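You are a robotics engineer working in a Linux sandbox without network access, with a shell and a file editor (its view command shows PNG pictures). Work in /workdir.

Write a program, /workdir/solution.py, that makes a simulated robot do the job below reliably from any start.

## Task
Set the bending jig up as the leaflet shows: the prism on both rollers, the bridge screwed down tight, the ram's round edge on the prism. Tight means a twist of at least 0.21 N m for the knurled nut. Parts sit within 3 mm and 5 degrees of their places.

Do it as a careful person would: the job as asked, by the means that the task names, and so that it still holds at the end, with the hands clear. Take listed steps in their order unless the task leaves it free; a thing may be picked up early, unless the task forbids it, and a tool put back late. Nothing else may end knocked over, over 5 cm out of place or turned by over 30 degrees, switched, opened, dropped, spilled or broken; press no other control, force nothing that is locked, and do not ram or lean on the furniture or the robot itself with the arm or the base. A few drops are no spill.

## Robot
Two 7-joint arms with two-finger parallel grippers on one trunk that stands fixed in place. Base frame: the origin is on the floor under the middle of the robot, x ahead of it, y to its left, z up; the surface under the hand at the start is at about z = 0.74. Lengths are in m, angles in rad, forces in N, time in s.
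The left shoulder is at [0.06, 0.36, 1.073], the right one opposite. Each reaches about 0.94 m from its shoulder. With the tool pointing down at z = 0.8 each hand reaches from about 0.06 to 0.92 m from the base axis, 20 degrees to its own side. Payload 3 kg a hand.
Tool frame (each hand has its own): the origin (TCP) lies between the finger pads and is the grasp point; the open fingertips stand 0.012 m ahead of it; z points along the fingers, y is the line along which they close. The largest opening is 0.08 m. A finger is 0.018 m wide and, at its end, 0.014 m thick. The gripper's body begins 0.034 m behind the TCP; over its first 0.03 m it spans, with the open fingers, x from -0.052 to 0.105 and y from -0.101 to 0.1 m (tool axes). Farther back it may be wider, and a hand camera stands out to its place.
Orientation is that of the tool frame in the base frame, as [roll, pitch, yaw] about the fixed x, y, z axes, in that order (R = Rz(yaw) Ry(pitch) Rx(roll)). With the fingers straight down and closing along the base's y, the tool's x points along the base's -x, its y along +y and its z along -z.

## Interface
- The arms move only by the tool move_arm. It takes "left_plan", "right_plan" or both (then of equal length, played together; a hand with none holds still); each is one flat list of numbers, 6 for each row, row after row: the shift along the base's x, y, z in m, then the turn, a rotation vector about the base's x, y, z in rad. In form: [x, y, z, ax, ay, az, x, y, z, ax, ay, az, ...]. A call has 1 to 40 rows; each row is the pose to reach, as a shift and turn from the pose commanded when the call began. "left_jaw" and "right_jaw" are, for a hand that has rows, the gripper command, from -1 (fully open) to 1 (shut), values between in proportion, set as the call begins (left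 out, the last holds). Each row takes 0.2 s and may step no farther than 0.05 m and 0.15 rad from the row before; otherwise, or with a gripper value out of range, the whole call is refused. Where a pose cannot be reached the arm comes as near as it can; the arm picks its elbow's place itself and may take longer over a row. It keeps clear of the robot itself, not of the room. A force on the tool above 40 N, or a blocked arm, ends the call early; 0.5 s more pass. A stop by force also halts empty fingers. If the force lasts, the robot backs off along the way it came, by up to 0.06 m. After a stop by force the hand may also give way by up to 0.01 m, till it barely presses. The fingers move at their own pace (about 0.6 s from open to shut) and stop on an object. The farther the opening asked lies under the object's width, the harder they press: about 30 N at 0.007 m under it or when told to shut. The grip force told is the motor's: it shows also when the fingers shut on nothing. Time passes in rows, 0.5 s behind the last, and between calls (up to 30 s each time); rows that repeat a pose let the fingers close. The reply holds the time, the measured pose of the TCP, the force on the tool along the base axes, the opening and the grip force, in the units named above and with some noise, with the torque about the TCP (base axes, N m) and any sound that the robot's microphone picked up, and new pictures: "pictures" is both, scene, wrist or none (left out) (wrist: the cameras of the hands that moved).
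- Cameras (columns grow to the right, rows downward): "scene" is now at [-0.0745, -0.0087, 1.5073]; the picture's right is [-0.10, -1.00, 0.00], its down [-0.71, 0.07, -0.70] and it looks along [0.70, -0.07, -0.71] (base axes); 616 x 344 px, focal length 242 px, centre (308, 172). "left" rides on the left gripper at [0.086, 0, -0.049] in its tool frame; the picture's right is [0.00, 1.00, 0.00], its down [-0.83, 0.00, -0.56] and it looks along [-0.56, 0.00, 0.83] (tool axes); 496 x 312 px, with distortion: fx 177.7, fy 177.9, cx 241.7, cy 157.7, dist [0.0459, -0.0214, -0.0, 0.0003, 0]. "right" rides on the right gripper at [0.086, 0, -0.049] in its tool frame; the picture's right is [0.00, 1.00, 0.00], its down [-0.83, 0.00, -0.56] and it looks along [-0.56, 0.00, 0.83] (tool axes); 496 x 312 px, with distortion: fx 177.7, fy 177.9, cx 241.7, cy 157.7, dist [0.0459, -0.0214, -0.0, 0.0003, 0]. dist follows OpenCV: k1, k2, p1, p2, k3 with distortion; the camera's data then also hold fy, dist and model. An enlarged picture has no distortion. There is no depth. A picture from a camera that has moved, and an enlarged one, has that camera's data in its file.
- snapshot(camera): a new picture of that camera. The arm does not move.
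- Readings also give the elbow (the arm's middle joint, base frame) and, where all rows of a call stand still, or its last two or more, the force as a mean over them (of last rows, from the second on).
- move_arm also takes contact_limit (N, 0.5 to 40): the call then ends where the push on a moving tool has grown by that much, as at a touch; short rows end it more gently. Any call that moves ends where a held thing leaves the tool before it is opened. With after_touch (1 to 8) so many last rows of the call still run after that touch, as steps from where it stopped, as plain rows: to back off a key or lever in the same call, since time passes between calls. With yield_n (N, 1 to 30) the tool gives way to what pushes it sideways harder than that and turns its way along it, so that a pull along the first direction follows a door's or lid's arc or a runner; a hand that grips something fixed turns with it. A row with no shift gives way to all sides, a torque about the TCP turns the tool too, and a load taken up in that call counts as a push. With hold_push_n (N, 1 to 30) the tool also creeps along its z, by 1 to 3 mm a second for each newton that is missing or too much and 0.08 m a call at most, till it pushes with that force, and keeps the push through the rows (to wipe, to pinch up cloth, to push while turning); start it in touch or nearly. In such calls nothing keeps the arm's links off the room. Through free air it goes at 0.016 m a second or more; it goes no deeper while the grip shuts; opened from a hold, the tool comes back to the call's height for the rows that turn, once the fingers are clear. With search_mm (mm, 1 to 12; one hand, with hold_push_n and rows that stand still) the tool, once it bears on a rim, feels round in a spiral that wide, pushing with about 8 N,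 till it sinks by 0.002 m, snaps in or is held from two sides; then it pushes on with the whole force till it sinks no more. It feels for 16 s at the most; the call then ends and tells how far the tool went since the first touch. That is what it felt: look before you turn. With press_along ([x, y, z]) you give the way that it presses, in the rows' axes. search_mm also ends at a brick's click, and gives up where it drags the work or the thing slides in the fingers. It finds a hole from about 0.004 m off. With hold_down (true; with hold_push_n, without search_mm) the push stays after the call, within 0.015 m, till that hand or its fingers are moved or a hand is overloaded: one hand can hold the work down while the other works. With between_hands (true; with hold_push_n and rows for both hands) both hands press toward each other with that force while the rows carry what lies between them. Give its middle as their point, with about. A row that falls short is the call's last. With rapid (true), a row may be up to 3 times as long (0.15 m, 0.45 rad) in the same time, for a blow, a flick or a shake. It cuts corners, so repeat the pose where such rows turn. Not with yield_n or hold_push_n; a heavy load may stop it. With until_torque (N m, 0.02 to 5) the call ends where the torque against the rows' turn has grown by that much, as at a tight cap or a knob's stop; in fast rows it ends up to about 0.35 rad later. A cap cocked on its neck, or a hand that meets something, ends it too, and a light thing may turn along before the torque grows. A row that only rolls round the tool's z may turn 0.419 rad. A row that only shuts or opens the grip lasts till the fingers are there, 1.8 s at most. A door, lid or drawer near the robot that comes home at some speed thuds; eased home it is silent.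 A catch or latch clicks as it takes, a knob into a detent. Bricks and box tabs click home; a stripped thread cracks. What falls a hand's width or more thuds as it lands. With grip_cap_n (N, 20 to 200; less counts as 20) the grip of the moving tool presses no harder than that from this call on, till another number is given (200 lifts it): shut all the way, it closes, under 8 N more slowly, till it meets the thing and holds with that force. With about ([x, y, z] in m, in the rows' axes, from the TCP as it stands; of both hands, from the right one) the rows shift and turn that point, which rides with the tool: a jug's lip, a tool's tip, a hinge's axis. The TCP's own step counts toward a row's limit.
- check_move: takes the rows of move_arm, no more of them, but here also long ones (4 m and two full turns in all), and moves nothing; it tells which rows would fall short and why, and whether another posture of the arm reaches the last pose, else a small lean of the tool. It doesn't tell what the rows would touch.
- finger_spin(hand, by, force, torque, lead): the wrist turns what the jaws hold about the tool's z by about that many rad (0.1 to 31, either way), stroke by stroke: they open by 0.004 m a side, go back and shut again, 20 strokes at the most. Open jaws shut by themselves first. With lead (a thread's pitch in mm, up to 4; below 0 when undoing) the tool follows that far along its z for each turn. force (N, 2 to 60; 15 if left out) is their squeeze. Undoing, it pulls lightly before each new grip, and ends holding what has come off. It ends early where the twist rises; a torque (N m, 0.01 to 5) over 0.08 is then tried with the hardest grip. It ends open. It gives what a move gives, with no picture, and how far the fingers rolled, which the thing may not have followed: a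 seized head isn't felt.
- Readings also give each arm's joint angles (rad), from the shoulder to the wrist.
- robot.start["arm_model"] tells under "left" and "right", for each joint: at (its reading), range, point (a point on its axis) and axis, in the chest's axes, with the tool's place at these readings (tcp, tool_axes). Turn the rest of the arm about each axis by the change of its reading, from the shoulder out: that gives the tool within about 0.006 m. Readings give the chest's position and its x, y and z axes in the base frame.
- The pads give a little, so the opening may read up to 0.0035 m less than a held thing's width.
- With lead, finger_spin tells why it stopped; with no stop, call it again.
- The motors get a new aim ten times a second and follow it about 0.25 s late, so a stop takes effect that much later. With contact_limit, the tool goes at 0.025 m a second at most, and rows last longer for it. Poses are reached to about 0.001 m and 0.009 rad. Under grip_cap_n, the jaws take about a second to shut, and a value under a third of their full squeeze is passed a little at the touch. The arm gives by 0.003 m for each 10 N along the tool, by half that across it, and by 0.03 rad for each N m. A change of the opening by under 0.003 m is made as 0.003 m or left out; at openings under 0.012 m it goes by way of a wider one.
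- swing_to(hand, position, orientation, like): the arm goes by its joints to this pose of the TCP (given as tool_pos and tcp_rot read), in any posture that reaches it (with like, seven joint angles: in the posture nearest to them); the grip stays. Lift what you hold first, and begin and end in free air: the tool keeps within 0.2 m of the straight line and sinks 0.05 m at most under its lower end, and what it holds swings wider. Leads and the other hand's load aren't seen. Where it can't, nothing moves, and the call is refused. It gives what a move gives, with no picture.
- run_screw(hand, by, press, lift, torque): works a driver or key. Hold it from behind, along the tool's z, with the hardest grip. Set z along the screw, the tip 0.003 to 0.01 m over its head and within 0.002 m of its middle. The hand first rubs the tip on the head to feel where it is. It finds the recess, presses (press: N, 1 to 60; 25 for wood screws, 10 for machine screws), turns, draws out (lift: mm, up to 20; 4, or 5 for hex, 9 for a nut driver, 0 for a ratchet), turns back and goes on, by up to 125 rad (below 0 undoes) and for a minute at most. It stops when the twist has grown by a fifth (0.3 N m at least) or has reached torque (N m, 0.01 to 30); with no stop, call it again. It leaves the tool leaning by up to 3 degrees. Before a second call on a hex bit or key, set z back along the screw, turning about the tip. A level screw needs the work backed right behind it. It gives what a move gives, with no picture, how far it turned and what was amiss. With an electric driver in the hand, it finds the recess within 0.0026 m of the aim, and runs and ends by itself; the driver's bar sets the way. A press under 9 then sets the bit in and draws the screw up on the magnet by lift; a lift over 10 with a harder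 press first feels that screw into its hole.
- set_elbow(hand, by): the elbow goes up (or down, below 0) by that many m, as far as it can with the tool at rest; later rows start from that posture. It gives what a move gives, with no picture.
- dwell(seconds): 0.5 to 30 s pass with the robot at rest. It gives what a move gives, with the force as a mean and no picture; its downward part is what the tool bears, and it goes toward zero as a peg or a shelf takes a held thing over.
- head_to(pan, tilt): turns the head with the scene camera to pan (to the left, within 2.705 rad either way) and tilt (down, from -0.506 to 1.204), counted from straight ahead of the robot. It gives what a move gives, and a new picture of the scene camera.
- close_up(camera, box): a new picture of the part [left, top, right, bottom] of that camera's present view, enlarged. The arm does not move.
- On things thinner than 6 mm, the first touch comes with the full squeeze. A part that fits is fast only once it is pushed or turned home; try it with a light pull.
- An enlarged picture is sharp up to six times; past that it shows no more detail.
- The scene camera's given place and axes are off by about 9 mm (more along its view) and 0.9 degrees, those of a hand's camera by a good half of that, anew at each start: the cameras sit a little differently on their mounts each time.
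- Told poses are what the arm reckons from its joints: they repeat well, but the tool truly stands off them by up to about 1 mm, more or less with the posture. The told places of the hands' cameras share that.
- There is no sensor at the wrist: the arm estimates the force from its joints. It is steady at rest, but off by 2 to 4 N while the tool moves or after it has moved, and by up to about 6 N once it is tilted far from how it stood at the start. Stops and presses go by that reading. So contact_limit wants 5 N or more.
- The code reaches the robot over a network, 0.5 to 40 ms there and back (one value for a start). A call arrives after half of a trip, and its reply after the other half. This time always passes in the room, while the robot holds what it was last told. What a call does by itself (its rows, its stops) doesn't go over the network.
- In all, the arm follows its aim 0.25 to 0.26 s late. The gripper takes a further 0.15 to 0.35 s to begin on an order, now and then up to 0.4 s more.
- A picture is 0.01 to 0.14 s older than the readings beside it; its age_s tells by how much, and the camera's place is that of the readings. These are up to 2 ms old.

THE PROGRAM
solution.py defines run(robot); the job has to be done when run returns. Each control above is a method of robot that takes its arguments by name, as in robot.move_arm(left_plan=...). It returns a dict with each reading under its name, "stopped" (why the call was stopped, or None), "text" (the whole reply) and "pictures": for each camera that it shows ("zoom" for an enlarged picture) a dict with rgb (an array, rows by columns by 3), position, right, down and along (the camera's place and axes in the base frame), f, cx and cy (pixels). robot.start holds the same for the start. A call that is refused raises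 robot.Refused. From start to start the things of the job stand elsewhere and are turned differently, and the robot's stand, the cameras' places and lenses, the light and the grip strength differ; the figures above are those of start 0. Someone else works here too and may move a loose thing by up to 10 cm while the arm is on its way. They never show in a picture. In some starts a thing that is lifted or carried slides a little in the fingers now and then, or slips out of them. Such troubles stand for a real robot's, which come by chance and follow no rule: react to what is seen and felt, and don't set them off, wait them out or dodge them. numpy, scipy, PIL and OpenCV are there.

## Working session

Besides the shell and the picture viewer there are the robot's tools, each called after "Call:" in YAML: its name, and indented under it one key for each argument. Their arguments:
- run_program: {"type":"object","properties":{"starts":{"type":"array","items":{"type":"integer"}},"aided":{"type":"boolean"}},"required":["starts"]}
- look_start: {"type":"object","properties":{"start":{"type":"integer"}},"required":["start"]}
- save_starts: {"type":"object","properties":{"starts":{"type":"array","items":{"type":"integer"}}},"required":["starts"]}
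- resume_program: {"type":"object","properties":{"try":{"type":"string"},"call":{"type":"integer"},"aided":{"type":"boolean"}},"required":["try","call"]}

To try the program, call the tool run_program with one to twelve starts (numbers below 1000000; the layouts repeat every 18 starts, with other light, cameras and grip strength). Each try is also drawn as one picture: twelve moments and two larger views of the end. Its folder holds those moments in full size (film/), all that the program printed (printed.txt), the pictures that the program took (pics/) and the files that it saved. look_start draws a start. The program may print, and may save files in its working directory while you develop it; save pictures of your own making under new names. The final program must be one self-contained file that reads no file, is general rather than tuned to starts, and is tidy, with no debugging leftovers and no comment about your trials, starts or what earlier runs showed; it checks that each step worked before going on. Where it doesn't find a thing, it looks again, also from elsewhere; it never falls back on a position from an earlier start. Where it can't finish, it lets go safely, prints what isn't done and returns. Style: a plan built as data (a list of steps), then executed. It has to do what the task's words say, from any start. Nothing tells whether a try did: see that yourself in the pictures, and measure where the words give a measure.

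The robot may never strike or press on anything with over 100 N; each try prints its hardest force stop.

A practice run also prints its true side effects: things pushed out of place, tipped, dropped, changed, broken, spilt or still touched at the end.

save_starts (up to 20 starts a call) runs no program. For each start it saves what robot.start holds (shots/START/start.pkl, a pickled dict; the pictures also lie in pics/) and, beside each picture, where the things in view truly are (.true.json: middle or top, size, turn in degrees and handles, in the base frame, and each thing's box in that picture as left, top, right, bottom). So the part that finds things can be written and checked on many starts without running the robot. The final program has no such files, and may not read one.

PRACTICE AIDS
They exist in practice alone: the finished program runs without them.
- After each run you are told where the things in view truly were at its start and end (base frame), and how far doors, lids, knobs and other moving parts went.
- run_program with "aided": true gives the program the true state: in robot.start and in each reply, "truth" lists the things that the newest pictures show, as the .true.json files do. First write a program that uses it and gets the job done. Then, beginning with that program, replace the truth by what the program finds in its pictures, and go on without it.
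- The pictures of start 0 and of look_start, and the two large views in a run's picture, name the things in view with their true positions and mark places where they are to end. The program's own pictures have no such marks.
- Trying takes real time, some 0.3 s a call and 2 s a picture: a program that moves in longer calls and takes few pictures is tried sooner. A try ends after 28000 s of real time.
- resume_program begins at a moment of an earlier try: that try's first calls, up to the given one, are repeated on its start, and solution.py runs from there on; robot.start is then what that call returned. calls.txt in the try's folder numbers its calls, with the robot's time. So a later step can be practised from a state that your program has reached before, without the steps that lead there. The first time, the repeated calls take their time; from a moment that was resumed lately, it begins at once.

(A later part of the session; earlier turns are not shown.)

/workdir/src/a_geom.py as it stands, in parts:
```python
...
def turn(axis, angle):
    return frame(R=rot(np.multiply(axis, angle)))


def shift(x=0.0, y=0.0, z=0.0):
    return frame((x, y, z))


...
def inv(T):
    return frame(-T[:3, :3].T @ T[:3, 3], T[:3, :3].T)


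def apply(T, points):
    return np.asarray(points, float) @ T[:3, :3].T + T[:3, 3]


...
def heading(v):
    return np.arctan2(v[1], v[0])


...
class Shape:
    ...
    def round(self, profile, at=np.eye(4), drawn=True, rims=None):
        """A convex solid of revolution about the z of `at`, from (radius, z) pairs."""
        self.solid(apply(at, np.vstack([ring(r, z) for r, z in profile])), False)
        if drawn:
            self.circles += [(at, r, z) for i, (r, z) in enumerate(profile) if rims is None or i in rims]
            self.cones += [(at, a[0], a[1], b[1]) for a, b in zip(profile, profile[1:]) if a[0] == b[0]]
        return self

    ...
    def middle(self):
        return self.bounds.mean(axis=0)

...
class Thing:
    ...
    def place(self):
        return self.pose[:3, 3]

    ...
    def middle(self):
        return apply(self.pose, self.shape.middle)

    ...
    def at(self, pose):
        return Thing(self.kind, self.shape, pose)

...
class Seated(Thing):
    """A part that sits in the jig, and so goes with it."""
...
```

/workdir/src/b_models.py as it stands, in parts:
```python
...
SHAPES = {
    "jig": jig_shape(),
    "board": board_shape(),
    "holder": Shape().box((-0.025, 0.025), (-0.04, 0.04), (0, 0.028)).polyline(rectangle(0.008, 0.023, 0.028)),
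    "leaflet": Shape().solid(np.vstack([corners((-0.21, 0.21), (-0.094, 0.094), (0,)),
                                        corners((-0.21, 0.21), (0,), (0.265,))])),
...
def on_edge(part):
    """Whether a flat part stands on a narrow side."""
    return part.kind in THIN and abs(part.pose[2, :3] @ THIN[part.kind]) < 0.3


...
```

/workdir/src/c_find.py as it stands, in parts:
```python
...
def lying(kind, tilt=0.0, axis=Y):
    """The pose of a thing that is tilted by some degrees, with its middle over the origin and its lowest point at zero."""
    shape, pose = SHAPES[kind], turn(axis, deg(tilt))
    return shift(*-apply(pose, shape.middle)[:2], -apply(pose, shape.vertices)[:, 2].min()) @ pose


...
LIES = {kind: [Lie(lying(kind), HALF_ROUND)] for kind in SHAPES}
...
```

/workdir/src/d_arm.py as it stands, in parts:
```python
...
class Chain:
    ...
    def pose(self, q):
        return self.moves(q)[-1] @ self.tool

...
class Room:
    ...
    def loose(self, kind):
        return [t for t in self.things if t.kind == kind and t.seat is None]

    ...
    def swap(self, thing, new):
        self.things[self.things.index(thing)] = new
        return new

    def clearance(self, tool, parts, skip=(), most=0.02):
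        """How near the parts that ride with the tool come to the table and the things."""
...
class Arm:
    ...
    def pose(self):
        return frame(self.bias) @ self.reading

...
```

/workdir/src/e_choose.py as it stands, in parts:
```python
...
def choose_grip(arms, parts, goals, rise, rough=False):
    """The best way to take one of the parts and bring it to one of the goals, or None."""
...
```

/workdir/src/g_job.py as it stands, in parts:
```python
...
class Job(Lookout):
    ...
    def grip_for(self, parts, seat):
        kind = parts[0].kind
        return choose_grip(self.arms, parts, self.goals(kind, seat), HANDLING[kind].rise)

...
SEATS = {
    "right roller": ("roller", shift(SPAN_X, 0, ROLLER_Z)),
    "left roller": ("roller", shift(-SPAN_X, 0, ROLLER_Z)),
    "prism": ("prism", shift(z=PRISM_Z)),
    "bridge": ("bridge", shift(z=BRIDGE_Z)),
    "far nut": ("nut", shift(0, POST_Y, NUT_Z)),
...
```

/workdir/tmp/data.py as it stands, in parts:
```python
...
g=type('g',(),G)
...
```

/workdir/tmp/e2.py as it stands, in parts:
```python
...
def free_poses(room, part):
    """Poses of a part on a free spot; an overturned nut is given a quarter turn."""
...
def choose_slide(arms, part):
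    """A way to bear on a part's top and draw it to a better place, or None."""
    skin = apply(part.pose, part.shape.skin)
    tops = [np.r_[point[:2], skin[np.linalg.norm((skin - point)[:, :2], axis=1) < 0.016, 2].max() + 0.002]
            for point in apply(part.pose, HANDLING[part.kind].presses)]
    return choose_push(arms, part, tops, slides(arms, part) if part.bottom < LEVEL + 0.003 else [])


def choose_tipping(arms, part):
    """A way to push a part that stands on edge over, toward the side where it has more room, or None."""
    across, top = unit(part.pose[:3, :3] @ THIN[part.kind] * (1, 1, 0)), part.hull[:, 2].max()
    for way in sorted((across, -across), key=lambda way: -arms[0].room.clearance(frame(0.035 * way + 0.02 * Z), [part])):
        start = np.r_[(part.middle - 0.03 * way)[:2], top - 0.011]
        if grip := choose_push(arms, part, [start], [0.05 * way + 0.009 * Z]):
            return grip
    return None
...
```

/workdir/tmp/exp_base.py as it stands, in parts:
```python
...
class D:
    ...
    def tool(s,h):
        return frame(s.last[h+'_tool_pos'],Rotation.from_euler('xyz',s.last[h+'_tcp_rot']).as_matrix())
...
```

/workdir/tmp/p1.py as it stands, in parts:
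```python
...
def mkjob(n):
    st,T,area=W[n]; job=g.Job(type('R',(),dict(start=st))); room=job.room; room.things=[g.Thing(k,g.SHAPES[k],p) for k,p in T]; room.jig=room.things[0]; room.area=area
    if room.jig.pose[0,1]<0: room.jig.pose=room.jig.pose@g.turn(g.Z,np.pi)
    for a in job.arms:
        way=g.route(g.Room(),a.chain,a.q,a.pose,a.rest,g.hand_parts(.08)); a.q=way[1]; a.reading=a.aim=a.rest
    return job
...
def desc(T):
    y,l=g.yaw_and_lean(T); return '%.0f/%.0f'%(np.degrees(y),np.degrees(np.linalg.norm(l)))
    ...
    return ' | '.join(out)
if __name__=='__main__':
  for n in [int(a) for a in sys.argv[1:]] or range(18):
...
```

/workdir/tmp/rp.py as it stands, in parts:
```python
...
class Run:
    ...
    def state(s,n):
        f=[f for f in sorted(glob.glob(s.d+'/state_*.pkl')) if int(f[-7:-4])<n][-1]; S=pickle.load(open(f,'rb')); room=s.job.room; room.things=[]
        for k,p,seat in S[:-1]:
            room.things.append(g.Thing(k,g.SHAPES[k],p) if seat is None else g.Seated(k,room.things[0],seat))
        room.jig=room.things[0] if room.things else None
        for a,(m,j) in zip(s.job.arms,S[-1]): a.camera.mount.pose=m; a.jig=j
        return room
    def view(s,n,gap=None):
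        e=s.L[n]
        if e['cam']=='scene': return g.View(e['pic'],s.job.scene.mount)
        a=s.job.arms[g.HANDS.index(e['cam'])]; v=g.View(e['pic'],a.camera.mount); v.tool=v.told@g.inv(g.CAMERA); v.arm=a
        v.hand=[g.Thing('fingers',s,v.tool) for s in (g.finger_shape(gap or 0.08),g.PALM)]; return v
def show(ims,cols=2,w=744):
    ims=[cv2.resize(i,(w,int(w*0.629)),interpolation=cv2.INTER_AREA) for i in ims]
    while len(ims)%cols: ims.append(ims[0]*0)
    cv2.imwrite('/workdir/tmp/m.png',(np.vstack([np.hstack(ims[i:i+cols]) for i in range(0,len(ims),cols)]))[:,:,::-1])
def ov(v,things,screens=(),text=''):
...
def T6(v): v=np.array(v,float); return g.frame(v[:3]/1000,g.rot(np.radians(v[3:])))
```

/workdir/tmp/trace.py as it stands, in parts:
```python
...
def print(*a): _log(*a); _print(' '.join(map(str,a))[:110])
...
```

```bash
cd /workdir/tmp && cat > p2.py <<'E'
# dry planning of drop states
from p1 import *
S=list(g.SEATS.values())
def trial(n,rng,kind,tilt,axis):
    job=mkjob(n); room=job.room; k=[i for i,s in enumerate(S) if s[0]==kind][-1 if rng.random()<.5 else 0]
    for kk,seat in S[:k]: room.swap(room.loose(kk)[0],g.Seated(kk,room.jig,seat))
    p=room.loose(kind)[0]; seat=S[k][1]; home=p.middle[:2].copy()
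    for _ in range(200):
        xy=home+rng.normal(0,0.045,2)+rng.uniform(0,0.3)*(room.jig.place[:2]-home)
        p.pose=g.shift(*xy,g.LEVEL)@g.turn(g.Z,rng.uniform(0,6.28))@g.lying(kind,tilt,axis)
        if room.clearance(g.shift(z=0.004),[p],[p])>0.002: break
    out=['%s%d@%s j%s'%(kind,tilt,np.round(p.middle[:2]*1000).astype(int),np.round(g.apply(g.inv(room.jig.pose),p.middle)[:2]*1000).astype(int))]
    for _ in range(6):
        if job.grip_for([p],seat): return True,out
        c=g.choose_tipping(job.arms,p) if g.on_edge(p) else g.choose_grip(job.arms,[p],g.free_poses(room,p),0.05,True)
        tip=c and g.on_edge(p); c=c or g.choose_slide(job.arms,p)
        if not c: return False,out+['STUCK@%s'%np.round(p.middle[:2]*1000).astype(int)]
        q=p.at(c.goal)
        if tip:
            out.append('tip %s'%desc(c.grasp)); m=(p.middle+0.55*(q.middle-p.middle))[:2]
            p.pose=g.shift(*m,g.LEVEL)@g.turn(g.Z,g.heading(p.pose[:,1])-np.pi/2 if kind=='bridge' else g.heading(p.pose[:,2]))@g.LIES[kind][0].pose
        elif c.width:
            out.append('relay %s>%s'%(desc(c.grasp),desc(c.goal@c.pose))); p.pose=c.goal
            if kind=='nut': p.pose=g.shift(*q.middle[:2],g.LEVEL)@g.turn(g.Z,g.heading(c.goal[:,2]))@g.lying('nut',90 if c.goal[2,2]<0.3 else 0)
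        else: out.append('slide'); p.pose=c.goal
    return False,out+['LOOP']
if __name__=='__main__':
    par=int(sys.argv[1]); rng=np.random.default_rng(par)
    cases=[('nut',180,g.Y),('nut',90,g.Y),('nut',42,g.Y),('nut',0,g.Y),('bridge',90,g.Y),('bridge',0,g.Y),('ram',90,g.X),('ram',84.4,g.Y),('prism',0,g.Y),('roller',0,g.Y)]
    if sys.argv[2:]: cases=[cases[int(i)] for i in sys.argv[2:]]
    for c in cases:
        t0=time.time(); res=[(n,)+trial(n,rng,*c) for n in range(par%2,18,2)]
        print(c[:2],sum(r[1] for r in res),'of',len(res),'moves',[len(r[2])-1 for r in res],'%.0fs'%(time.time()-t0),flush=True)
        for n,ok,o in res:
            if not ok: print('   ',n,' | '.join(o),flush=True)
E
(OMP_NUM_THREADS=1 timeout 570 python3 p2.py 0 > o1.txt 2>&1 &  OMP_NUM_THREADS=1 timeout 570 python3 p2.py 1 > o2.txt 2>&1; wait); cat o1.txt o2.txt
```

```text
('nut', 180) 9 of 9 moves [1, 1, 1, 1, 1, 1, 1, 2, 2] 62s
('nut', 90) 9 of 9 moves [2, 0, 1, 0, 1, 0, 0, 2, 1] 14s
('nut', 42) 8 of 9 moves [1, 1, 0, 1, 0, 0, 1, 0, 1] 7s
    16 nut42@[950 341] j[-301  243] | STUCK@[950 341]
('nut', 0) 8 of 9 moves [0, 0, 0, 0, 0, 0, 0, 1, 0] 7s
    14 nut0@[811  40] j[  1 104] | STUCK@[811  40]
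('bridge', 90) 9 of 9 moves [1, 1, 1, 1, 1, 1, 1, 2, 1] 6s
('bridge', 0) 9 of 9 moves [0, 0, 0, 0, 0, 0, 0, 0, 0] 2s
('ram', 90) 9 of 9 moves [1, 2, 1, 2, 1, 1, 1, 1, 1] 10s
('ram', 84.4) 9 of 9 moves [0, 1, 1, 0, 0, 0, 0, 0, 0] 4s
('prism', 0) 9 of 9 moves [0, 0, 0, 0, 0, 0, 0, 0, 0] 2s
('roller', 0) 9 of 9 moves [1, 0, 0, 0, 1, 0, 0, 0, 0] 3s
('nut', 180) 6 of 9 moves [1, 2, 2, 1, 1, 1, 1, 1, 1] 124s
    3 nut180@[544  22] j[ -32 -114] | slide | STUCK@[484  22]
    5 nut180@[651  11] j[ -20 -107] | slide | STUCK@[581  11]
    15 nut180@[841 -68] j[ 58 133] | STUCK@[841 -68]
('nut', 90) 9 of 9 moves [0, 1, 1, 1, 1, 1, 0, 0, 0] 22s
('nut', 42) 8 of 9 moves [0, 1, 0, 0, 0, 0, 0, 1, 0] 7s
    15 nut42@[792 -36] j[26 84] | STUCK@[792 -36]
('nut', 0) 8 of 9 moves [0, 0, 0, 0, 0, 0, 0, 1, 0] 7s
    15 nut0@[806 -21] j[11 98] | STUCK@[806 -21]
('bridge', 90) 8 of 9 moves [1, 2, 2, 1, 1, 1, 2, 1, 1] 11s
    13 bridge90@[ 722 -121] j[ 10 113] | tip 15/15 | STUCK@[ 748 -112]
('bridge', 0) 9 of 9 moves [0, 0, 1, 0, 0, 0, 1, 0, 0] 4s
('ram', 90) 9 of 9 moves [1, 1, 1, 1, 1, 1, 1, 1, 1] 6s
('ram', 84.4) 9 of 9 moves [0, 0, 0, 0, 0, 0, 0, 1, 0] 3s
('prism', 0) 9 of 9 moves [0, 0, 0, 0, 0, 0, 0, 0, 0] 2s
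('roller', 0) 9 of 9 moves [1, 1, 1, 0, 1, 0, 0, 0, 0] 5s
```

Call:
run_program:
  starts: [5,41,48,50,53,42,55,57,61,63,64,69]
  aided: true

```text
start 5: the program ran to its end; ended at 942 s after 528 calls; force stops 3, the hardest at 40 N; side effects: none; picture: runs/022_start5/film.png
truly, at the start (base frame, m): support roller middle [0.774, 0.224, 0.761], turned -94.0 degrees; support roller middle [0.769, 0.163, 0.761], turned -94.0 degrees; concrete prism middle [0.623, -0.276, 0.76], turned -85.0 degrees; blue bridge middle [0.878, -0.119, 0.749], turned 8.0 degrees; loading ram middle [0.59, -0.121, 0.75], turned -36.0 degrees; knurled nut middle [0.654, 0.012, 0.747], turned 81.0 degrees; knurled nut middle [0.606, 0.184, 0.747], turned 161.0 degrees; bending jig base middle [0.758, -0.01, 0.81], turned -90.0 degrees; wooden holder middle [0.793, -0.3, 0.754], turned -90.0 degrees
truly, at the end (base frame, m): support roller middle [0.758, 0.04, 0.78], turned -90.0 degrees; concrete prism middle [0.758, -0.01, 0.805], turned -90.0 degrees; blue bridge middle [0.759, -0.01, 0.854], turned -89.0 degrees; loading ram middle [0.758, -0.01, 0.863], turned 91.0 degrees; knurled nut middle [0.71, -0.01, 0.87], turned 51.0 degrees; knurled nut middle [0.806, -0.01, 0.87], turned 115.0 degrees
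set a nut on the far post: the nut can't be put down the way it lies in the hand
set a nut on the far post: the nut didn't come up (stopped in row 4 (left hand): the held thing left the tool;
stand the ram on the prism: the right arm stopped on its way (stopped in row 8 (right hand): the held thing le
The jig is set up.

start 41: the program ran to its end; ended at 582 s after 271 calls; force stops 0; side effects: none; picture: runs/022_start41/film.png
truly, at the start (base frame, m): support roller middle [0.774, 0.224, 0.761], turned -94.0 degrees; support roller middle [0.769, 0.163, 0.761], turned -94.0 degrees; concrete prism middle [0.623, -0.276, 0.76], turned -85.0 degrees; blue bridge middle [0.878, -0.119, 0.749], turned 8.0 degrees; loading ram middle [0.59, -0.121, 0.75], turned -36.0 degrees; knurled nut middle [0.654, 0.012, 0.747], turned 81.0 degrees; knurled nut middle [0.606, 0.184, 0.747], turned 161.0 degrees; wooden holder middle [0.793, -0.3, 0.754], turned -90.0 degrees; parts board middle [0.807, 0.191, 0.75], turned -94.0 degrees; bending jig base middle [0.758, -0.01, 0.81], turned -90.0 degrees
truly, at the end (base frame, m): support roller middle [0.758, -0.061, 0.78], turned -90.0 degrees; support roller middle [0.755, 0.04, 0.784], turned -91.0 degrees; concrete prism middle [0.761, -0.01, 0.808], turned -90.0 degrees; blue bridge middle [0.468, -0.22, 0.749], turned -75.0 degrees; loading ram middle [0.59, -0.121, 0.75], turned -36.0 degrees; knurled nut middle [0.654, 0.012, 0.747], turned 81.0 degrees; knurled nut middle [0.606, 0.184, 0.747], turned 161.0 degrees
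lay the prism on the rollers: the prism doesn't sit right
lay the prism on the rollers: the prism isn't where it was
lay the prism on the rollers: the prism isn't where it was
lay the prism on the rollers: the prism isn't where it was
lay the prism on the rollers: the prism isn't where it was
lay the prism on the rollers: the prism isn't where it was
lay the prism on the rollers: no prism is in sight
lay the prism on the rollers: no prism is in sight
Not done: lay the prism on the rollers; set the bridge on the posts; set a nut on the far post; screw the far

start 48: the program ran to its end; ended at 523 s after 203 calls; force stops 0; side effects: none; picture: runs/022_start48/film.png
truly, at the start (base frame, m): support roller middle [0.581, 0.282, 0.761], turned -100.0 degrees; support roller middle [0.57, 0.221, 0.761], turned -100.0 degrees; concrete prism middle [0.532, -0.251, 0.76], turned 116.0 degrees; blue bridge middle [0.694, -0.14, 0.749], turned -122.0 degrees; loading ram middle [0.93, -0.233, 0.75], turned 86.0 degrees; knurled nut middle [0.671, 0.407, 0.747], turned 116.0 degrees; knurled nut middle [0.666, 0.316, 0.749], turned 47.0 degrees; parts board middle [0.61, 0.246, 0.75], turned -100.0 degrees; bending jig base middle [0.708, 0.04, 0.81], turned -90.0 degrees; wooden holder middle [0.743, -0.25, 0.754], turned -90.0 degrees
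truly, at the end (base frame, m): support roller middle [0.709, -0.01, 0.78], turned -90.0 degrees; support roller middle [0.569, 0.228, 0.753], turned -27.0 degrees; concrete prism middle [0.532, -0.251, 0.76], turned 116.0 degrees; blue bridge middle [0.694, -0.14, 0.749], turned -122.0 degrees; loading ram middle [0.828, -0.342, 0.75], turned 85.0 degrees; knurled nut middle [0.671, 0.407, 0.747], turned 116.0 degrees; knurled nut middle [0.667, 0.316, 0.749], turned 48.0 degrees; parts board middle [0.61, 0.246, 0.75], turned -100.0 degrees
lay the left roller in its saddle: the roller didn't come up (stopped in row 6 (left hand): the held thing lef
lay the left roller in its saddle: the roller can't be taken where it lies
lay the left roller in its saddle: the roller can't be taken where it lies
lay the left roller in its saddle: the roller can't be taken where it lies
lay the left roller in its saddle: the roller can't be taken where it lies
lay the left roller in its saddle: the roller isn't where it was
lay the left roller in its saddle: the roller can't be taken where it lies
lay the left roller in its saddle: the roller isn't where it was
Not done: lay the left roller in its saddle; lay the prism on the rollers; set the bridge on the posts; set a

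start 50: the program ran to its end; ended at 760 s after 435 calls; force stops 0; side effects: none; picture: runs/022_start50/film.png
truly, at the start (base frame, m): support roller middle [0.731, 0.316, 0.761], turned -98.0 degrees; support roller middle [0.722, 0.255, 0.761], turned -98.0 degrees; concrete prism middle [0.506, -0.096, 0.76], turned 123.0 degrees; blue bridge middle [0.864, -0.193, 0.749], turned -3.0 degrees; loading ram middle [0.639, -0.319, 0.75], turned -131.0 degrees; knurled nut middle [0.831, 0.114, 0.747], turned 177.0 degrees; knurled nut middle [0.604, 0.397, 0.747], turned -58.0 degrees; wooden holder middle [0.743, -0.25, 0.754], turned -90.0 degrees; parts board middle [0.761, 0.281, 0.75], turned -98.0 degrees; bending jig base middle [0.708, 0.04, 0.81], turned -90.0 degrees
truly, at the end (base frame, m): support roller middle [0.707, -0.01, 0.78], turned -90.0 degrees; support roller middle [0.707, 0.09, 0.78], turned -90.0 degrees; concrete prism middle [0.707, 0.041, 0.805], turned 90.0 degrees; blue bridge middle [0.708, 0.04, 0.854], turned -90.0 degrees; loading ram middle [0.708, 0.04, 0.863], turned 90.0 degrees; knurled nut middle [0.659, 0.04, 0.87], turned -87.0 degrees; knurled nut middle [0.755, 0.04, 0.87], turned -111.0 degrees
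lay the right roller in its saddle: the roller didn't come up (stopped in row 6 (left hand): the held thing le
lay the prism on the rollers: the prism didn't come up (stopped in row 5 (left hand): the held thing left the 
The jig is set up.

start 53: the program ran to its end; ended at 592 s after 373 calls; force stops 0; side effects: none; picture: runs/022_start53/film.png
truly, at the start (base frame, m): support roller middle [0.577, 0.252, 0.761], turned -91.0 degrees; support roller middle [0.576, 0.191, 0.761], turned -91.0 degrees; concrete prism middle [0.436, 0.056, 0.76], turned 107.0 degrees; blue bridge middle [0.407, -0.238, 0.749], turned 50.0 degrees; loading ram middle [0.509, -0.366, 0.75], turned -119.0 degrees; knurled nut middle [0.695, 0.28, 0.751], turned -84.0 degrees; knurled nut middle [0.433, 0.202, 0.747], turned 128.0 degrees; parts board middle [0.612, 0.221, 0.75], turned -91.0 degrees; bending jig base middle [0.608, -0.01, 0.81], turned -90.0 degrees; wooden holder middle [0.643, -0.3, 0.754], turned -90.0 degrees; leaflet middle [0.852, -0.054, 0.873], turned -105.0 degrees
truly, at the end (base frame, m): support roller middle [0.608, -0.06, 0.78], turned -90.0 degrees; support roller middle [0.609, 0.04, 0.78], turned -89.0 degrees; concrete prism middle [0.609, -0.01, 0.805], turned 90.0 degrees; blue bridge middle [0.608, -0.01, 0.854], turned 90.0 degrees; loading ram middle [0.608, -0.009, 0.863], turned 90.0 degrees; knurled nut middle [0.56, -0.01, 0.87], turned -134.0 degrees; knurled nut middle [0.656, -0.01, 0.87], turned 104.0 degrees; wooden holder middle [0.643, -0.3, 0.754], turned -90.0 degrees; parts board middle [0.612, 0.222, 0.75], turned -91.0 degrees
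The jig is set up.

start 42: the program ran to its end; ended at 646 s after 399 calls; force stops 0; side effects: none; picture: runs/022_start42/film.png
truly, at the start (base frame, m): support roller middle [0.725, 0.157, 0.761], turned -87.0 degrees; support roller middle [0.728, 0.095, 0.761], turned -87.0 degrees; concrete prism middle [0.623, -0.101, 0.76], turned -78.0 degrees; blue bridge middle [0.548, -0.275, 0.749], turned -138.0 degrees; loading ram middle [0.812, -0.296, 0.75], turned 126.0 degrees; knurled nut middle [0.845, 0.143, 0.75], turned -76.0 degrees; knurled nut middle [0.632, 0.077, 0.747], turned 93.0 degrees; parts board middle [0.761, 0.128, 0.75], turned -87.0 degrees; bending jig base middle [0.758, -0.11, 0.81], turned -90.0 degrees
truly, at the end (base frame, m): support roller middle [0.758, -0.061, 0.78], turned -90.0 degrees; support roller middle [0.758, -0.16, 0.78], turned -90.0 degrees; concrete prism middle [0.757, -0.109, 0.805], turned -90.0 degrees; blue bridge middle [0.758, -0.11, 0.854], turned -90.0 degrees; loading ram middle [0.758, -0.109, 0.863], turned 90.0 degrees; knurled nut middle [0.71, -0.11, 0.87], turned -122.0 degrees; knurled nut middle [0.806, -0.11, 0.87], turned 57.0 degrees
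The jig is set up.

start 55: the program ran to its end; ended at 715 s after 424 calls; force stops 0; side effects: none; picture: runs/022_start55/film.png
truly, at the start (base frame, m): support roller middle [0.655, 0.3, 0.761], turned -91.0 degrees; support roller middle [0.654, 0.238, 0.761], turned -91.0 degrees; concrete prism middle [0.817, -0.364, 0.76], turned 148.0 degrees; blue bridge middle [0.512, 0.127, 0.749], turned 4.0 degrees; loading ram middle [0.444, -0.129, 0.75], turned -117.0 degrees; knurled nut middle [0.49, 0.232, 0.747], turned 171.0 degrees; knurled nut middle [0.516, 0.337, 0.747], turned 3.0 degrees; wooden holder middle [0.743, -0.25, 0.754], turned -90.0 degrees; parts board middle [0.69, 0.268, 0.75], turned -91.0 degrees; bending jig base middle [0.708, 0.04, 0.81], turned -90.0 degrees
truly, at the end (base frame, m): support roller middle [0.709, -0.01, 0.78], turned -90.0 degrees; support roller middle [0.709, 0.09, 0.78], turned -90.0 degrees; concrete prism middle [0.708, 0.04, 0.805], turned -90.0 degrees; blue bridge middle [0.708, 0.04, 0.854], turned 90.0 degrees; loading ram middle [0.708, 0.04, 0.863], turned -90.0 degrees; knurled nut middle [0.66, 0.04, 0.87], turned 136.0 degrees; knurled nut middle [0.756, 0.04, 0.87], turned -49.0 degrees; parts board middle [0.69, 0.268, 0.75], turned -91.0 degrees
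stand the ram on the prism: the right arm stopped on its way (stopped in row 7 (right hand): the held thing le
The jig is set up.

start 57: the program ran to its end; ended at 750 s after 429 calls; force stops 0; side effects: none; picture: runs/022_start57/film.png
truly, at the start (base frame, m): support roller middle [0.526, 0.283, 0.761], turned -102.0 degrees; support roller middle [0.514, 0.223, 0.761], turned -102.0 degrees; concrete prism middle [0.468, -0.214, 0.76], turned 149.0 degrees; blue bridge middle [0.787, -0.173, 0.749], turned 37.0 degrees; loading ram middle [0.488, -0.067, 0.75], turned -2.0 degrees; knurled nut middle [0.53, -0.002, 0.747], turned 13.0 degrees; knurled nut middle [0.59, 0.284, 0.755], turned 22.0 degrees; wooden holder middle [0.693, -0.3, 0.754], turned -90.0 degrees; parts board middle [0.554, 0.246, 0.75], turned -102.0 degrees; bending jig base middle [0.658, -0.01, 0.81], turned -90.0 degrees
truly, at the end (base frame, m): support roller middle [0.658, -0.06, 0.78], turned -90.0 degrees; support roller middle [0.658, 0.04, 0.78], turned -90.0 degrees; concrete prism middle [0.658, -0.011, 0.805], turned -90.0 degrees; blue bridge middle [0.658, -0.01, 0.854], turned 90.0 degrees; loading ram middle [0.658, -0.01, 0.863], turned 90.0 degrees; knurled nut middle [0.61, -0.01, 0.87], turned -9.0 degrees; knurled nut middle [0.706, -0.01, 0.87], turned -6.0 degrees; parts board middle [0.554, 0.246, 0.75], turned -102.0 degrees; wooden holder middle [0.693, -0.3, 0.754], turned -90.0 degrees
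lay the right roller in its saddle: the roller didn't come up (stopped in row 8 (left hand): the held thing le
lay the prism on the rollers: the right arm stopped on its way (stopped in row 10 (right hand): the held thing
set a nut on the far post: the nut didn't come up (stopped in row 6 (left hand): the held thing left the tool;
The jig is set up.

start 61: the program ran to its end; ended at 763 s after 467 calls; force stops 0; side effects: none; picture: runs/022_start61/film.png
truly, at the start (base frame, m): support roller middle [0.676, 0.234, 0.761], turned -81.0 degrees; support roller middle [0.686, 0.174, 0.761], turned -81.0 degrees; concrete prism middle [0.625, -0.239, 0.76], turned -38.0 degrees; blue bridge middle [0.461, -0.289, 0.749], turned 37.0 degrees; loading ram middle [0.768, -0.218, 0.75], turned 62.0 degrees; knurled nut middle [0.431, 0.034, 0.747], turned 140.0 degrees; knurled nut middle [0.661, 0.092, 0.747], turned -124.0 degrees; parts board middle [0.716, 0.209, 0.75], turned -81.0 degrees; wooden holder middle [0.693, -0.35, 0.754], turned -90.0 degrees; bending jig base middle [0.658, -0.06, 0.81], turned -90.0 degrees
truly, at the end (base frame, m): support roller middle [0.656, -0.111, 0.78], turned -90.0 degrees; concrete prism middle [0.657, -0.061, 0.805], turned 90.0 degrees; blue bridge middle [0.657, -0.061, 0.854], turned 90.0 degrees; loading ram middle [0.657, -0.06, 0.863], turned -90.0 degrees; knurled nut middle [0.705, -0.061, 0.87], turned 98.0 degrees; knurled nut middle [0.609, -0.06, 0.87], turned -154.0 degrees; wooden holder middle [0.693, -0.35, 0.754], turned -90.0 degrees
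lay the left roller in its saddle: the roller doesn't go in
The jig is set up.

start 63: the program ran to its end; ended at 723 s after 421 calls; force stops 0; side effects: none; picture: runs/022_start63/film.png
truly, at the start (base frame, m): support roller middle [0.7, 0.343, 0.761], turned -90.0 degrees; support roller middle [0.7, 0.282, 0.761], turned -90.0 degrees; concrete prism middle [0.629, -0.151, 0.76], turned 98.0 degrees; blue bridge middle [0.804, -0.114, 0.749], turned -96.0 degrees; loading ram middle [0.529, -0.093, 0.75], turned -45.0 degrees; knurled nut middle [0.587, 0.162, 0.747], turned 35.0 degrees; knurled nut middle [0.609, 0.412, 0.747], turned -28.0 degrees; wooden holder middle [0.743, -0.2, 0.754], turned -90.0 degrees; bending jig base middle [0.708, 0.09, 0.81], turned -90.0 degrees; parts board middle [0.735, 0.312, 0.75], turned -90.0 degrees
truly, at the end (base frame, m): support roller middle [0.708, 0.039, 0.78], turned -90.0 degrees; support roller middle [0.708, 0.139, 0.78], turned -90.0 degrees; concrete prism middle [0.708, 0.09, 0.805], turned 90.0 degrees; blue bridge middle [0.708, 0.09, 0.854], turned -90.0 degrees; loading ram middle [0.708, 0.091, 0.863], turned 90.0 degrees; knurled nut middle [0.66, 0.09, 0.87], turned -3.0 degrees; knurled nut middle [0.756, 0.09, 0.87], turned -55.0 degrees
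lay the prism on the rollers: the left arm stopped on its way (stopped in row 3 (left hand): the held thing le
set a nut on the far post: the nut didn't come up (stopped in row 8 (left hand): the held thing left the tool;
The jig is set up.

start 64: the program ran to its end; ended at 740 s after 465 calls; force stops 0; side effects: none; picture: runs/022_start64/film.png
truly, at the start (base frame, m): support roller middle [0.645, 0.287, 0.761], turned -103.0 degrees; support roller middle [0.632, 0.227, 0.761], turned -103.0 degrees; concrete prism middle [0.498, -0.177, 0.76], turned 72.0 degrees; blue bridge middle [0.633, -0.182, 0.749], turned 80.0 degrees; loading ram middle [0.668, -0.413, 0.75], turned 95.0 degrees; knurled nut middle [0.462, 0.264, 0.747], turned -79.0 degrees; knurled nut middle [0.712, 0.119, 0.747], turned -12.0 degrees; wooden holder middle [0.693, -0.3, 0.754], turned -90.0 degrees; parts board middle [0.673, 0.249, 0.75], turned -103.0 degrees; bending jig base middle [0.658, -0.01, 0.81], turned -90.0 degrees
truly, at the end (base frame, m): support roller middle [0.658, -0.06, 0.78], turned -90.0 degrees; support roller middle [0.658, 0.04, 0.78], turned -91.0 degrees; concrete prism middle [0.658, -0.011, 0.805], turned 90.0 degrees; blue bridge middle [0.658, -0.01, 0.854], turned 90.0 degrees; loading ram middle [0.658, -0.009, 0.863], turned -90.0 degrees; knurled nut middle [0.706, -0.01, 0.87], turned -119.0 degrees; knurled nut middle [0.61, -0.01, 0.87], turned 4.0 degrees; wooden holder middle [0.693, -0.3, 0.754], turned -90.0 degrees; parts board middle [0.673, 0.25, 0.75], turned -103.0 degrees
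lay the left roller in its saddle: the roller doesn't go in
stand the ram on the prism: the ram didn't come up (stopped in row 6 (right hand): the held thing left the too
stand the ram on the prism: the right arm stopped on its way (stopped in row 3 (right hand): the held thing le
The jig is set up.

start 69: the program ran to its end; ended at 806 s after 436 calls; force stops 0; side effects: none; picture: runs/022_start69/film.png
truly, at the start (base frame, m): support roller middle [0.717, 0.264, 0.761], turned -76.0 degrees; support roller middle [0.732, 0.205, 0.761], turned -76.0 degrees; concrete prism middle [0.543, -0.241, 0.76], turned -88.0 degrees; blue bridge middle [0.572, -0.057, 0.749], turned 17.0 degrees; loading ram middle [0.744, -0.391, 0.75], turned -13.0 degrees; knurled nut middle [0.811, -0.046, 0.747], turned 163.0 degrees; knurled nut middle [0.507, 0.163, 0.747], turned 148.0 degrees; wooden holder middle [0.743, -0.3, 0.754], turned -90.0 degrees; parts board middle [0.759, 0.243, 0.75], turned -76.0 degrees; bending jig base middle [0.708, -0.01, 0.81], turned -90.0 degrees
truly, at the end (base frame, m): support roller middle [0.708, -0.06, 0.78], turned -90.0 degrees; support roller middle [0.708, 0.04, 0.78], turned -90.0 degrees; concrete prism middle [0.709, -0.011, 0.805], turned -90.0 degrees; blue bridge middle [0.708, -0.011, 0.854], turned 90.0 degrees; loading ram middle [0.708, -0.01, 0.863], turned 90.0 degrees; knurled nut middle [0.756, -0.01, 0.87], turned -180.0 degrees; knurled nut middle [0.66, -0.01, 0.87], turned 119.0 degrees
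screw the far nut tight: the jig has shifted
screw the far nut tight: the jig has shifted
screw the far nut tight: the jig has shifted
The jig is set up.
```

```bash
cd /workdir && awk '/lay the right roller/{f=1} f{print} /recover >/{if(f) exit}' runs/022_start41/trace.txt | cut -c1-210 | grep -v "hover True\| measure True"; for s in 61 64; do echo "### $s"; awk '/===== lay the left roller/{f=1} f{print} /recover >/{if(f) exit}' runs/022_start$s/trace.txt | cut -c1-210 | grep -v "hover True\| measure True\|STOP" | head -24; done
```

```text
  54  127 ===== lay the right roller in its saddle
  54  127 choose_grip left [770.1, 223.5, 769.2] yaw -3 lean 5 > [756.4, -58.9, 788.1] yaw 0 lean 11 op 30  
  65  146  measure_load [0.96] [-0.4, -0.1, 14.0, -124.9, -124.8, 5.1] err [1.9, 0.6, 0.8] tilt 91 
  65  146 take True gap 8.9 
  68  150   measure_load [0.99] [-0.4, -0.1, 13.9, -124.9, -124.7, 5.2] err [2.0, 1.3, 0.6] tilt 91 
  68  150   measure_jig [0.89, 0.66] d [0.3, -0.3, 1.4, 0.1, 0.1, -0.0] err [1.6, 0.9, 1.4] tilt 0 tool [758.4, -57.1, 814.3] yaw 1 lean 11 
  70  152   measure_load [0.99] [-0.3, -0.1, 13.9, -124.8, -124.8, 5.2] err [2.4, 1.3, 0.2] tilt 91 
  70  152   measure_jig [0.89, 0.64] d [0.2, -0.0, 1.1, 0.1, 0.1, 0.0] err [1.9, 1.0, 1.1] tilt 0 tool [758.9, -57.1, 802.9] yaw 1 lean 11 
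  71  154  aim [758.7, -57.4, 789.5] yaw 1 lean 11 
   [73 t=158] STOP stopped in row 9 (left hand): the force on the tool changed by as much as was asked; the c
  73  158  move False {'contact_limit': 8.0} rows 9 at [759.2, -57.4, 789.1] yaw 1 lean 11 short 4.4 mm 0.01 F [-0.7  2.5  0.5] T [-0.33 -0.01 -0.01] q [ 0.57  1.2  -0.09  0.92  0.25  0.87  0.41] 
  73  158 insert [759.2, -57.4, 789.1] yaw 1 lean 11 F [-0.7  2.5  0.5] 
  78  162  measure_jig [0.81, 0.96] d [0.2, -0.3, 1.0, 0.1, 0.1, 0.0] err [1.6, 1.0, 1.0] tilt 0 tool [759.1, -57.9, 839.0] yaw 1 lean 11 
  78  162  misfit 0.8 mm 0.4 deg [-0.1 -0.4 -0.7] sup [1.0, 0.7] 
  78  162 inspect True 
  78  162 ===== lay the left roller in its saddle
  78  162 choose_grip left [767.6, 164.5, 769.2] yaw -4 lean 0 > [759.4, 41.0, 789.4] yaw 0 lean 0 op 30  
  88  176  measure_load [0.82] [0.7, -0.1, 12.9, 127.0, 126.9, 0.8] err [1.4, 1.4, 0.3] tilt 91 
  88  176 take True gap 8.9 
  91  178   measure_load [0.8] [0.1, -0.1, 12.6, 126.4, 126.4, 2.0] err [2.0, 1.1, 0.6] tilt 90 
  91  178   measure_jig [0.9, 0.78] d [0.3, 0.4, 1.1, 0.0, -0.0, -0.0] err [2.1, 0.8, 1.1] tilt 0 tool [760.4, 41.1, 812.3] yaw 0 lean 1 
  93  180   measure_load [0.82] [-1.5, -0.0, 14.0, 126.5, 126.5, 1.7] err [3.6, 1.0, -0.3] tilt 89 
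  93  180   measure_jig [0.9, 0.77] d [0.1, 0.4, 1.3, 0.0, -0.0, -0.1] err [2.0, 1.1, 1.3] tilt 0 tool [760.5, 41.0, 801.8] yaw 0 lean 2 
  95  182   measure_load [0.86] [-2.7, -0.0, 14.7, 126.4, 126.2, 2.2] err [4.7, 1.2, -1.0] tilt 89 
  95  182   measure_jig [0.91, 0.73] d [0.1, 0.3, 1.2, 0.0, -0.0, -0.1] err [2.0, 1.0, 1.2] tilt 0 tool [758.5, 41.2, 802.7] yaw 1 lean 2 
  97  184   measure_load [0.85] [-3.1, -0.1, 14.9, 126.3, 126.1, 2.4] err [5.2, 1.2, -1.6] tilt 89 
  97  184   measure_jig [0.92, 0.74] d [0.2, 0.3, 1.0, 0.0, -0.1, -0.0] err [2.0, 1.0, 1.0] tilt 0 tool [758.6, 41.3, 803.4] yaw 0 lean 2 
  98  185  aim [757.4, 41.0, 790.7] yaw 0 lean 2 
   [100 t=189] STOP stopped in row 9 (left hand): the force on the tool changed by as much as was asked; the c
 100  189  move False {'contact_limit': 8.0} rows 9 at [757.7, 40.6, 791.9] yaw 0 lean 2 short 4.4 mm 0.01 F [ 0.2  3.  -0.1] T [-0.29  0.12 -0.03] q [ 0.51  1.11 -0.14  1.04  0.16  1.04  0.36] 
 100  189 insert [757.7, 40.6, 791.9] yaw 0 lean 2 F [ 0.2  3.  -0.1] 
 105  193  measure_jig [0.8, 0.95] d [0.1, 0.5, 1.2, 0.1, -0.0, -0.1] err [2.1, 1.1, 1.2] tilt 0 tool [758.0, 40.5, 841.9] yaw 0 lean 2 
 105  193  misfit 2.2 mm 1.0 deg [ 0.3 -0.5  2.1] sup [0.94, 0.9] 
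 105  193 inspect True 
 105  193 ===== lay the prism on the rollers
 105  193 choose_grip right [627.8, -307.1, 768.0] yaw 94 lean 0 > [760.1, -39.9, 813.7] yaw 90 lean 0 op 60  
 116  216  measure_load [0.9] [-32.8, -0.0, 27.9, 0.3, -179.8, -0.1] err [-1.2, 0.8, -1.0] tilt 0 
 116  216 take True gap 39.9 
 119  220   measure_load [0.91] [-32.6, 0.0, 28.0, 0.2, -179.8, 0.0] err [-0.9, 0.5, -1.0] tilt 1 
 119  220   measure_jig [0.83, 0.79] d [-0.5, 0.1, 0.8, -0.0, -0.0, 0.0] err [-0.5, -0.0, 0.8] tilt 0 tool [757.2, -43.3, 839.7] yaw 90 lean 0 
 121  222   measure_load [0.94] [-32.7, 0.0, 28.0, 0.2, -179.7, 0.1] err [-0.2, 0.6, -1.0] tilt 0 
 121  222   measure_jig [0.89, 0.74] d [-0.6, 0.0, 0.8, -0.1, -0.0, 0.0] err [-0.6, 0.1, 0.8] tilt 0 tool [757.9, -43.1, 829.1] yaw 90 lean 0 
 122  223  aim [757.5, -42.7, 813.2] yaw 90 lean 0 
   [124 t=227] STOP stopped in row 11 (right hand): the force on the tool changed by as much as was asked; the
 124  227  move False {'contact_limit': 8.0} rows 11 at [757.9, -42.0, 813.7] yaw 90 lean 1 short 4.1 mm 0.01 F [ 0.4 -1.2  0.8] T [0.27 0.   0.01] q [ 0.38  1.03  0.07  1.13 -0.05  0.97 -1.13] 
 124  227 insert [757.9, -42.0, 813.7] yaw 90 lean 1 F [ 0.4 -1.2  0.8] 
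 129  232  measure_jig [0.68, 0.72] d [-0.6, -0.1, 0.8, -0.1, -0.0, -0.1] err [-0.7, 0.0, 0.8] tilt 0 tool [757.4, -42.1, 862.9] yaw 91 lean 1 
 129  232  misfit 6.9 mm 2.1 deg [ 2.7 -0.4  6.3] sup [0.45, 0.47] 
 129  232 inspect False 
lay the prism on the rollers: the prism doesn't sit right
 129  232 recover > 
### 61
  69  145 ===== lay the left roller in its saddle
  69  145 choose_grip left [683.0, 171.7, 769.2] yaw 9 lean 0 > [659.0, -11.2, 788.8] yaw -0 lean 0 op 30  
  79  158  measure_load [0.82] [0.7, -0.0, 12.8, 127.3, 127.1, 0.2] err [0.8, -1.1, 0.2] tilt 90 
  79  158 take True gap 8.5 
  82  161   measure_load [0.8] [1.2, 0.0, 12.5, 127.2, 127.2, 0.1] err [-0.3, -1.4, -0.2] tilt 90 
  82  161   measure_jig [0.94, 0.8] d [0.1, 0.0, 0.8, 0.0, -0.1, -0.0] err [1.0, -1.2, 0.8] tilt 0 tool [660.0, -11.5, 812.3] yaw 0 lean 0 
  84  163   measure_load [0.94] [-1.0, 0.0, 10.7, 124.3, 124.6, 6.1] err [1.7, -1.5, 2.4] tilt 90 
  84  163   measure_jig [0.93, 0.74] d [0.1, 0.2, 1.0, 0.0, -0.2, -0.1] err [1.1, -1.1, 1.0] tilt 0 tool [660.2, -11.5, 801.1] yaw 0 lean 0 
  86  165   measure_load [0.79] [-1.2, -0.0, 10.2, 123.6, 124.0, 7.2] err [1.8, -0.8, 2.4] tilt 85 
  86  165   measure_jig [0.93, 0.79] d [0.2, 0.1, 0.8, 0.0, -0.2, -0.1] err [1.0, -1.2, 0.8] tilt 0 tool [658.7, -10.7, 799.7] yaw -0 lean 5 
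  88  167   measure_load [0.78] [-1.1, -0.0, 10.0, 123.4, 123.9, 7.6] err [2.3, -0.7, 2.6] tilt 83 
  88  167   measure_jig [0.92, 0.59] d [-0.1, 0.5, 0.7, -0.0, -0.1, -0.1] err [1.5, -1.0, 0.7] tilt 0 tool [659.4, -11.7, 798.7] yaw 0 lean 7 
  89  169  aim [659.6, -11.0, 785.4] yaw 0 lean 7 
  91  171  move False {'contact_limit': 8.0} rows 9 at [660.5, -11.0, 790.8] yaw 0 lean 7 short 9.7 mm 0.01 F [ 0.8 -0.7  1.2] T [ 0.08  0.   -0.03] q [0.53 0.9  0.02 1.41 0.06 0.93 0.51] 
  95  174   measure_load [0.84] [-1.1, -0.0, 9.7, 123.1, 123.7, 8.1] err [2.6, -1.2, 2.8] tilt 84 
  95  174   measure_jig [0.91, 0.83] d [0.2, -0.0, 0.8, -0.0, -0.1, -0.0] err [1.0, -1.3, 0.8] tilt 0 tool [659.7, -11.2, 810.5] yaw 0 lean 7 
  97  177   measure_load [0.79] [-1.2, -0.0, 9.9, 123.1, 123.8, 8.0] err [2.2, -1.2, 2.7] tilt 83 
  97  177   measure_jig [0.93, 0.81] d [0.2, 0.1, 1.0, -0.1, -0.1, -0.1] err [1.1, -1.2, 1.0] tilt 0 tool [659.3, -11.1, 798.6] yaw 0 lean 8 
  98  178  aim [659.3, -11.2, 785.6] yaw 0 lean 8 
 100  181  move False {'contact_limit': 8.0} rows 9 at [660.9, -11.7, 790.9] yaw 0 lean 8 short 9.8 mm 0.01 F [-0.2  0.4  1.4] T [-0.03  0.01  0.01] q [0.52 0.91 0.03 1.39 0.06 0.95 0.5 ] 
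 104  184   measure_load [0.73] [-1.3, -0.0, 9.5, 122.6, 123.3, 9.0] err [2.5, -1.2, 3.2] tilt 83 
 104  184   measure_jig [0.92, 0.8] d [-0.2, 0.1, 0.9, -0.0, -0.2, -0.0] err [1.1, -0.8, 0.9] tilt 0 tool [659.5, -11.1, 810.8] yaw 0 lean 8 
 106  186   measure_load [0.78] [-1.3, -0.0, 9.8, 122.8, 123.6, 8.4] err [2.2, -1.3, 2.6] tilt 83 
 106  186   measure_jig [0.91, 0.8] d [0.1, 0.1, 0.9, -0.0, -0.2, -0.0] err [1.1, -1.1, 0.9] tilt 0 tool [659.3, -11.3, 797.6] yaw 0 lean 8 
### 64
  47  105 ===== lay the left roller in its saddle
  47  105 choose_grip left [632.6, 227.8, 769.2] yaw -12 lean 0 > [657.8, 39.7, 789.4] yaw -0 lean 0 op 30  
  57  119  measure_load [0.94] [-1.9, 0.0, 11.4, 124.6, 124.0, 6.3] err [1.1, -1.1, 1.4] tilt 90 
  57  119 take True gap 8.7 
  60  121   measure_load [0.86] [-2.0, 0.1, 11.2, 124.0, 124.1, 6.8] err [1.8, 0.1, 1.5] tilt 85 
  60  121   measure_jig [0.87, 0.78] d [0.3, -0.4, 0.7, 0.1, -0.1, 0.0] err [-0.9, -0.4, 0.7] tilt 0 tool [656.9, 40.0, 810.9] yaw -1 lean 6 
  62  123   measure_load [0.81] [-1.8, 0.1, 10.0, 122.9, 123.1, 8.8] err [1.6, 0.4, 2.2] tilt 84 
  62  123   measure_jig [0.87, 0.74] d [0.2, -0.3, 1.0, 0.1, -0.1, 0.0] err [-0.8, -0.2, 1.0] tilt 0 tool [657.0, 39.3, 799.4] yaw -0 lean 6 
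  64  125   measure_load [0.79] [-1.4, 0.1, 9.5, 122.9, 123.0, 9.0] err [0.8, -0.2, 2.6] tilt 82 
  64  125   measure_jig [0.86, 0.78] d [0.5, -0.4, 0.6, 0.1, -0.1, 0.0] err [-0.9, -0.6, 0.6] tilt 0 tool [656.8, 39.7, 799.3] yaw -0 lean 8 
  66  127   measure_load [0.78] [-1.3, 0.1, 9.8, 123.2, 123.3, 8.3] err [0.9, 0.0, 3.0] tilt 82 
  66  127   measure_jig [0.86, 0.74] d [0.1, -0.3, 0.8, 0.1, -0.1, 0.0] err [-0.8, -0.1, 0.8] tilt 0 tool [658.0, 38.9, 797.9] yaw -0 lean 9 
  67  129  aim [657.5, 39.7, 785.4] yaw -0 lean 8 
  69  131  move False {'contact_limit': 8.0} rows 9 at [657.6, 40.0, 791.5] yaw -0 lean 8 short 9.7 mm 0.01 F [-1.1 -0.7  0.5] T [ 0.09 -0.02 -0.15] q [ 0.62  0.84 -0.17  1.53  0.24  0.91  0.33] 
  73  134   measure_load [0.82] [-1.4, 0.1, 9.3, 122.7, 123.0, 9.0] err [0.6, -0.0, 3.5] tilt 82 
  73  134   measure_jig [0.85, 0.78] d [0.2, -0.4, 0.6, 0.1, -0.1, 0.0] err [-0.9, -0.3, 0.6] tilt 0 tool [657.6, 39.8, 809.9] yaw -0 lean 8 
  75  136   measure_load [0.72] [-1.6, 0.1, 8.7, 122.1, 122.3, 10.3] err [1.1, -0.2, 3.6] tilt 82 
  75  136   measure_jig [0.86, 0.77] d [0.2, -0.5, 0.8, 0.1, -0.1, 0.0] err [-0.9, -0.2, 0.8] tilt 0 tool [656.9, 39.7, 797.5] yaw -0 lean 8 
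  77  138   measure_load [0.81] [-1.1, 0.1, 9.1, 122.7, 123.0, 9.1] err [1.0, 0.5, 3.0] tilt 80 
  77  138   measure_jig [0.89, 0.74] d [0.1, -0.4, 0.9, 0.0, -0.1, 0.0] err [-0.8, -0.2, 0.9] tilt 0 tool [657.3, 39.3, 798.1] yaw 0 lean 10 
  78  140  aim [657.7, 39.6, 784.7] yaw -0 lean 8 
  80  142  move False {'contact_limit': 8.0} rows 9 at [659.2, 39.3, 791.4] yaw -0 lean 9 short 10.8 mm 0.01 F [-1.5 -0.1  1.4] T [ 0.01 -0.21 -0.07] q [ 0.61  0.85 -0.16  1.51  0.24  0.93  0.33] 
  84  145   measure_load [0.85] [-1.1, 0.1, 10.3, 123.7, 124.0, 7.2] err [1.1, -0.3, 1.7] tilt 82 
  84  145   measure_jig [0.87, 0.8] d [0.4, -0.2, 0.7, 0.1, -0.1, 0.1] err [-0.6, -0.4, 0.7] tilt 0 tool [657.4, 39.5, 810.1] yaw -0 lean 9 
```

```bash
cd /workdir/tmp && cat > u6.py <<'E'
from rp import *
ims=[]
for name,n,p in (('022_start41',88,[0.7, -0.1, 12.9, 127.0, 126.9, 0.8]),('022_start41',97,[-3.1, -0.1, 14.9, 126.3, 126.1, 2.4]),('022_start61',79,[0.7, -0.0, 12.8, 127.3, 127.1, 0.2]),('022_start61',88,[-1.1, -0.0, 10.0, 123.4, 123.9, 7.6])):
    R=Run(name); room=R.state(n); v=R.view(n,0.0087); load=g.Thing('roller',g.SHAPES['roller'],v.tool@T6(p))
    ims.append(ov(v,[load,v.hand[0]],[load],n))
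show(ims)
E
OMP_NUM_THREADS=1 python3 u6.py && echo ok
```

```text
ok
```

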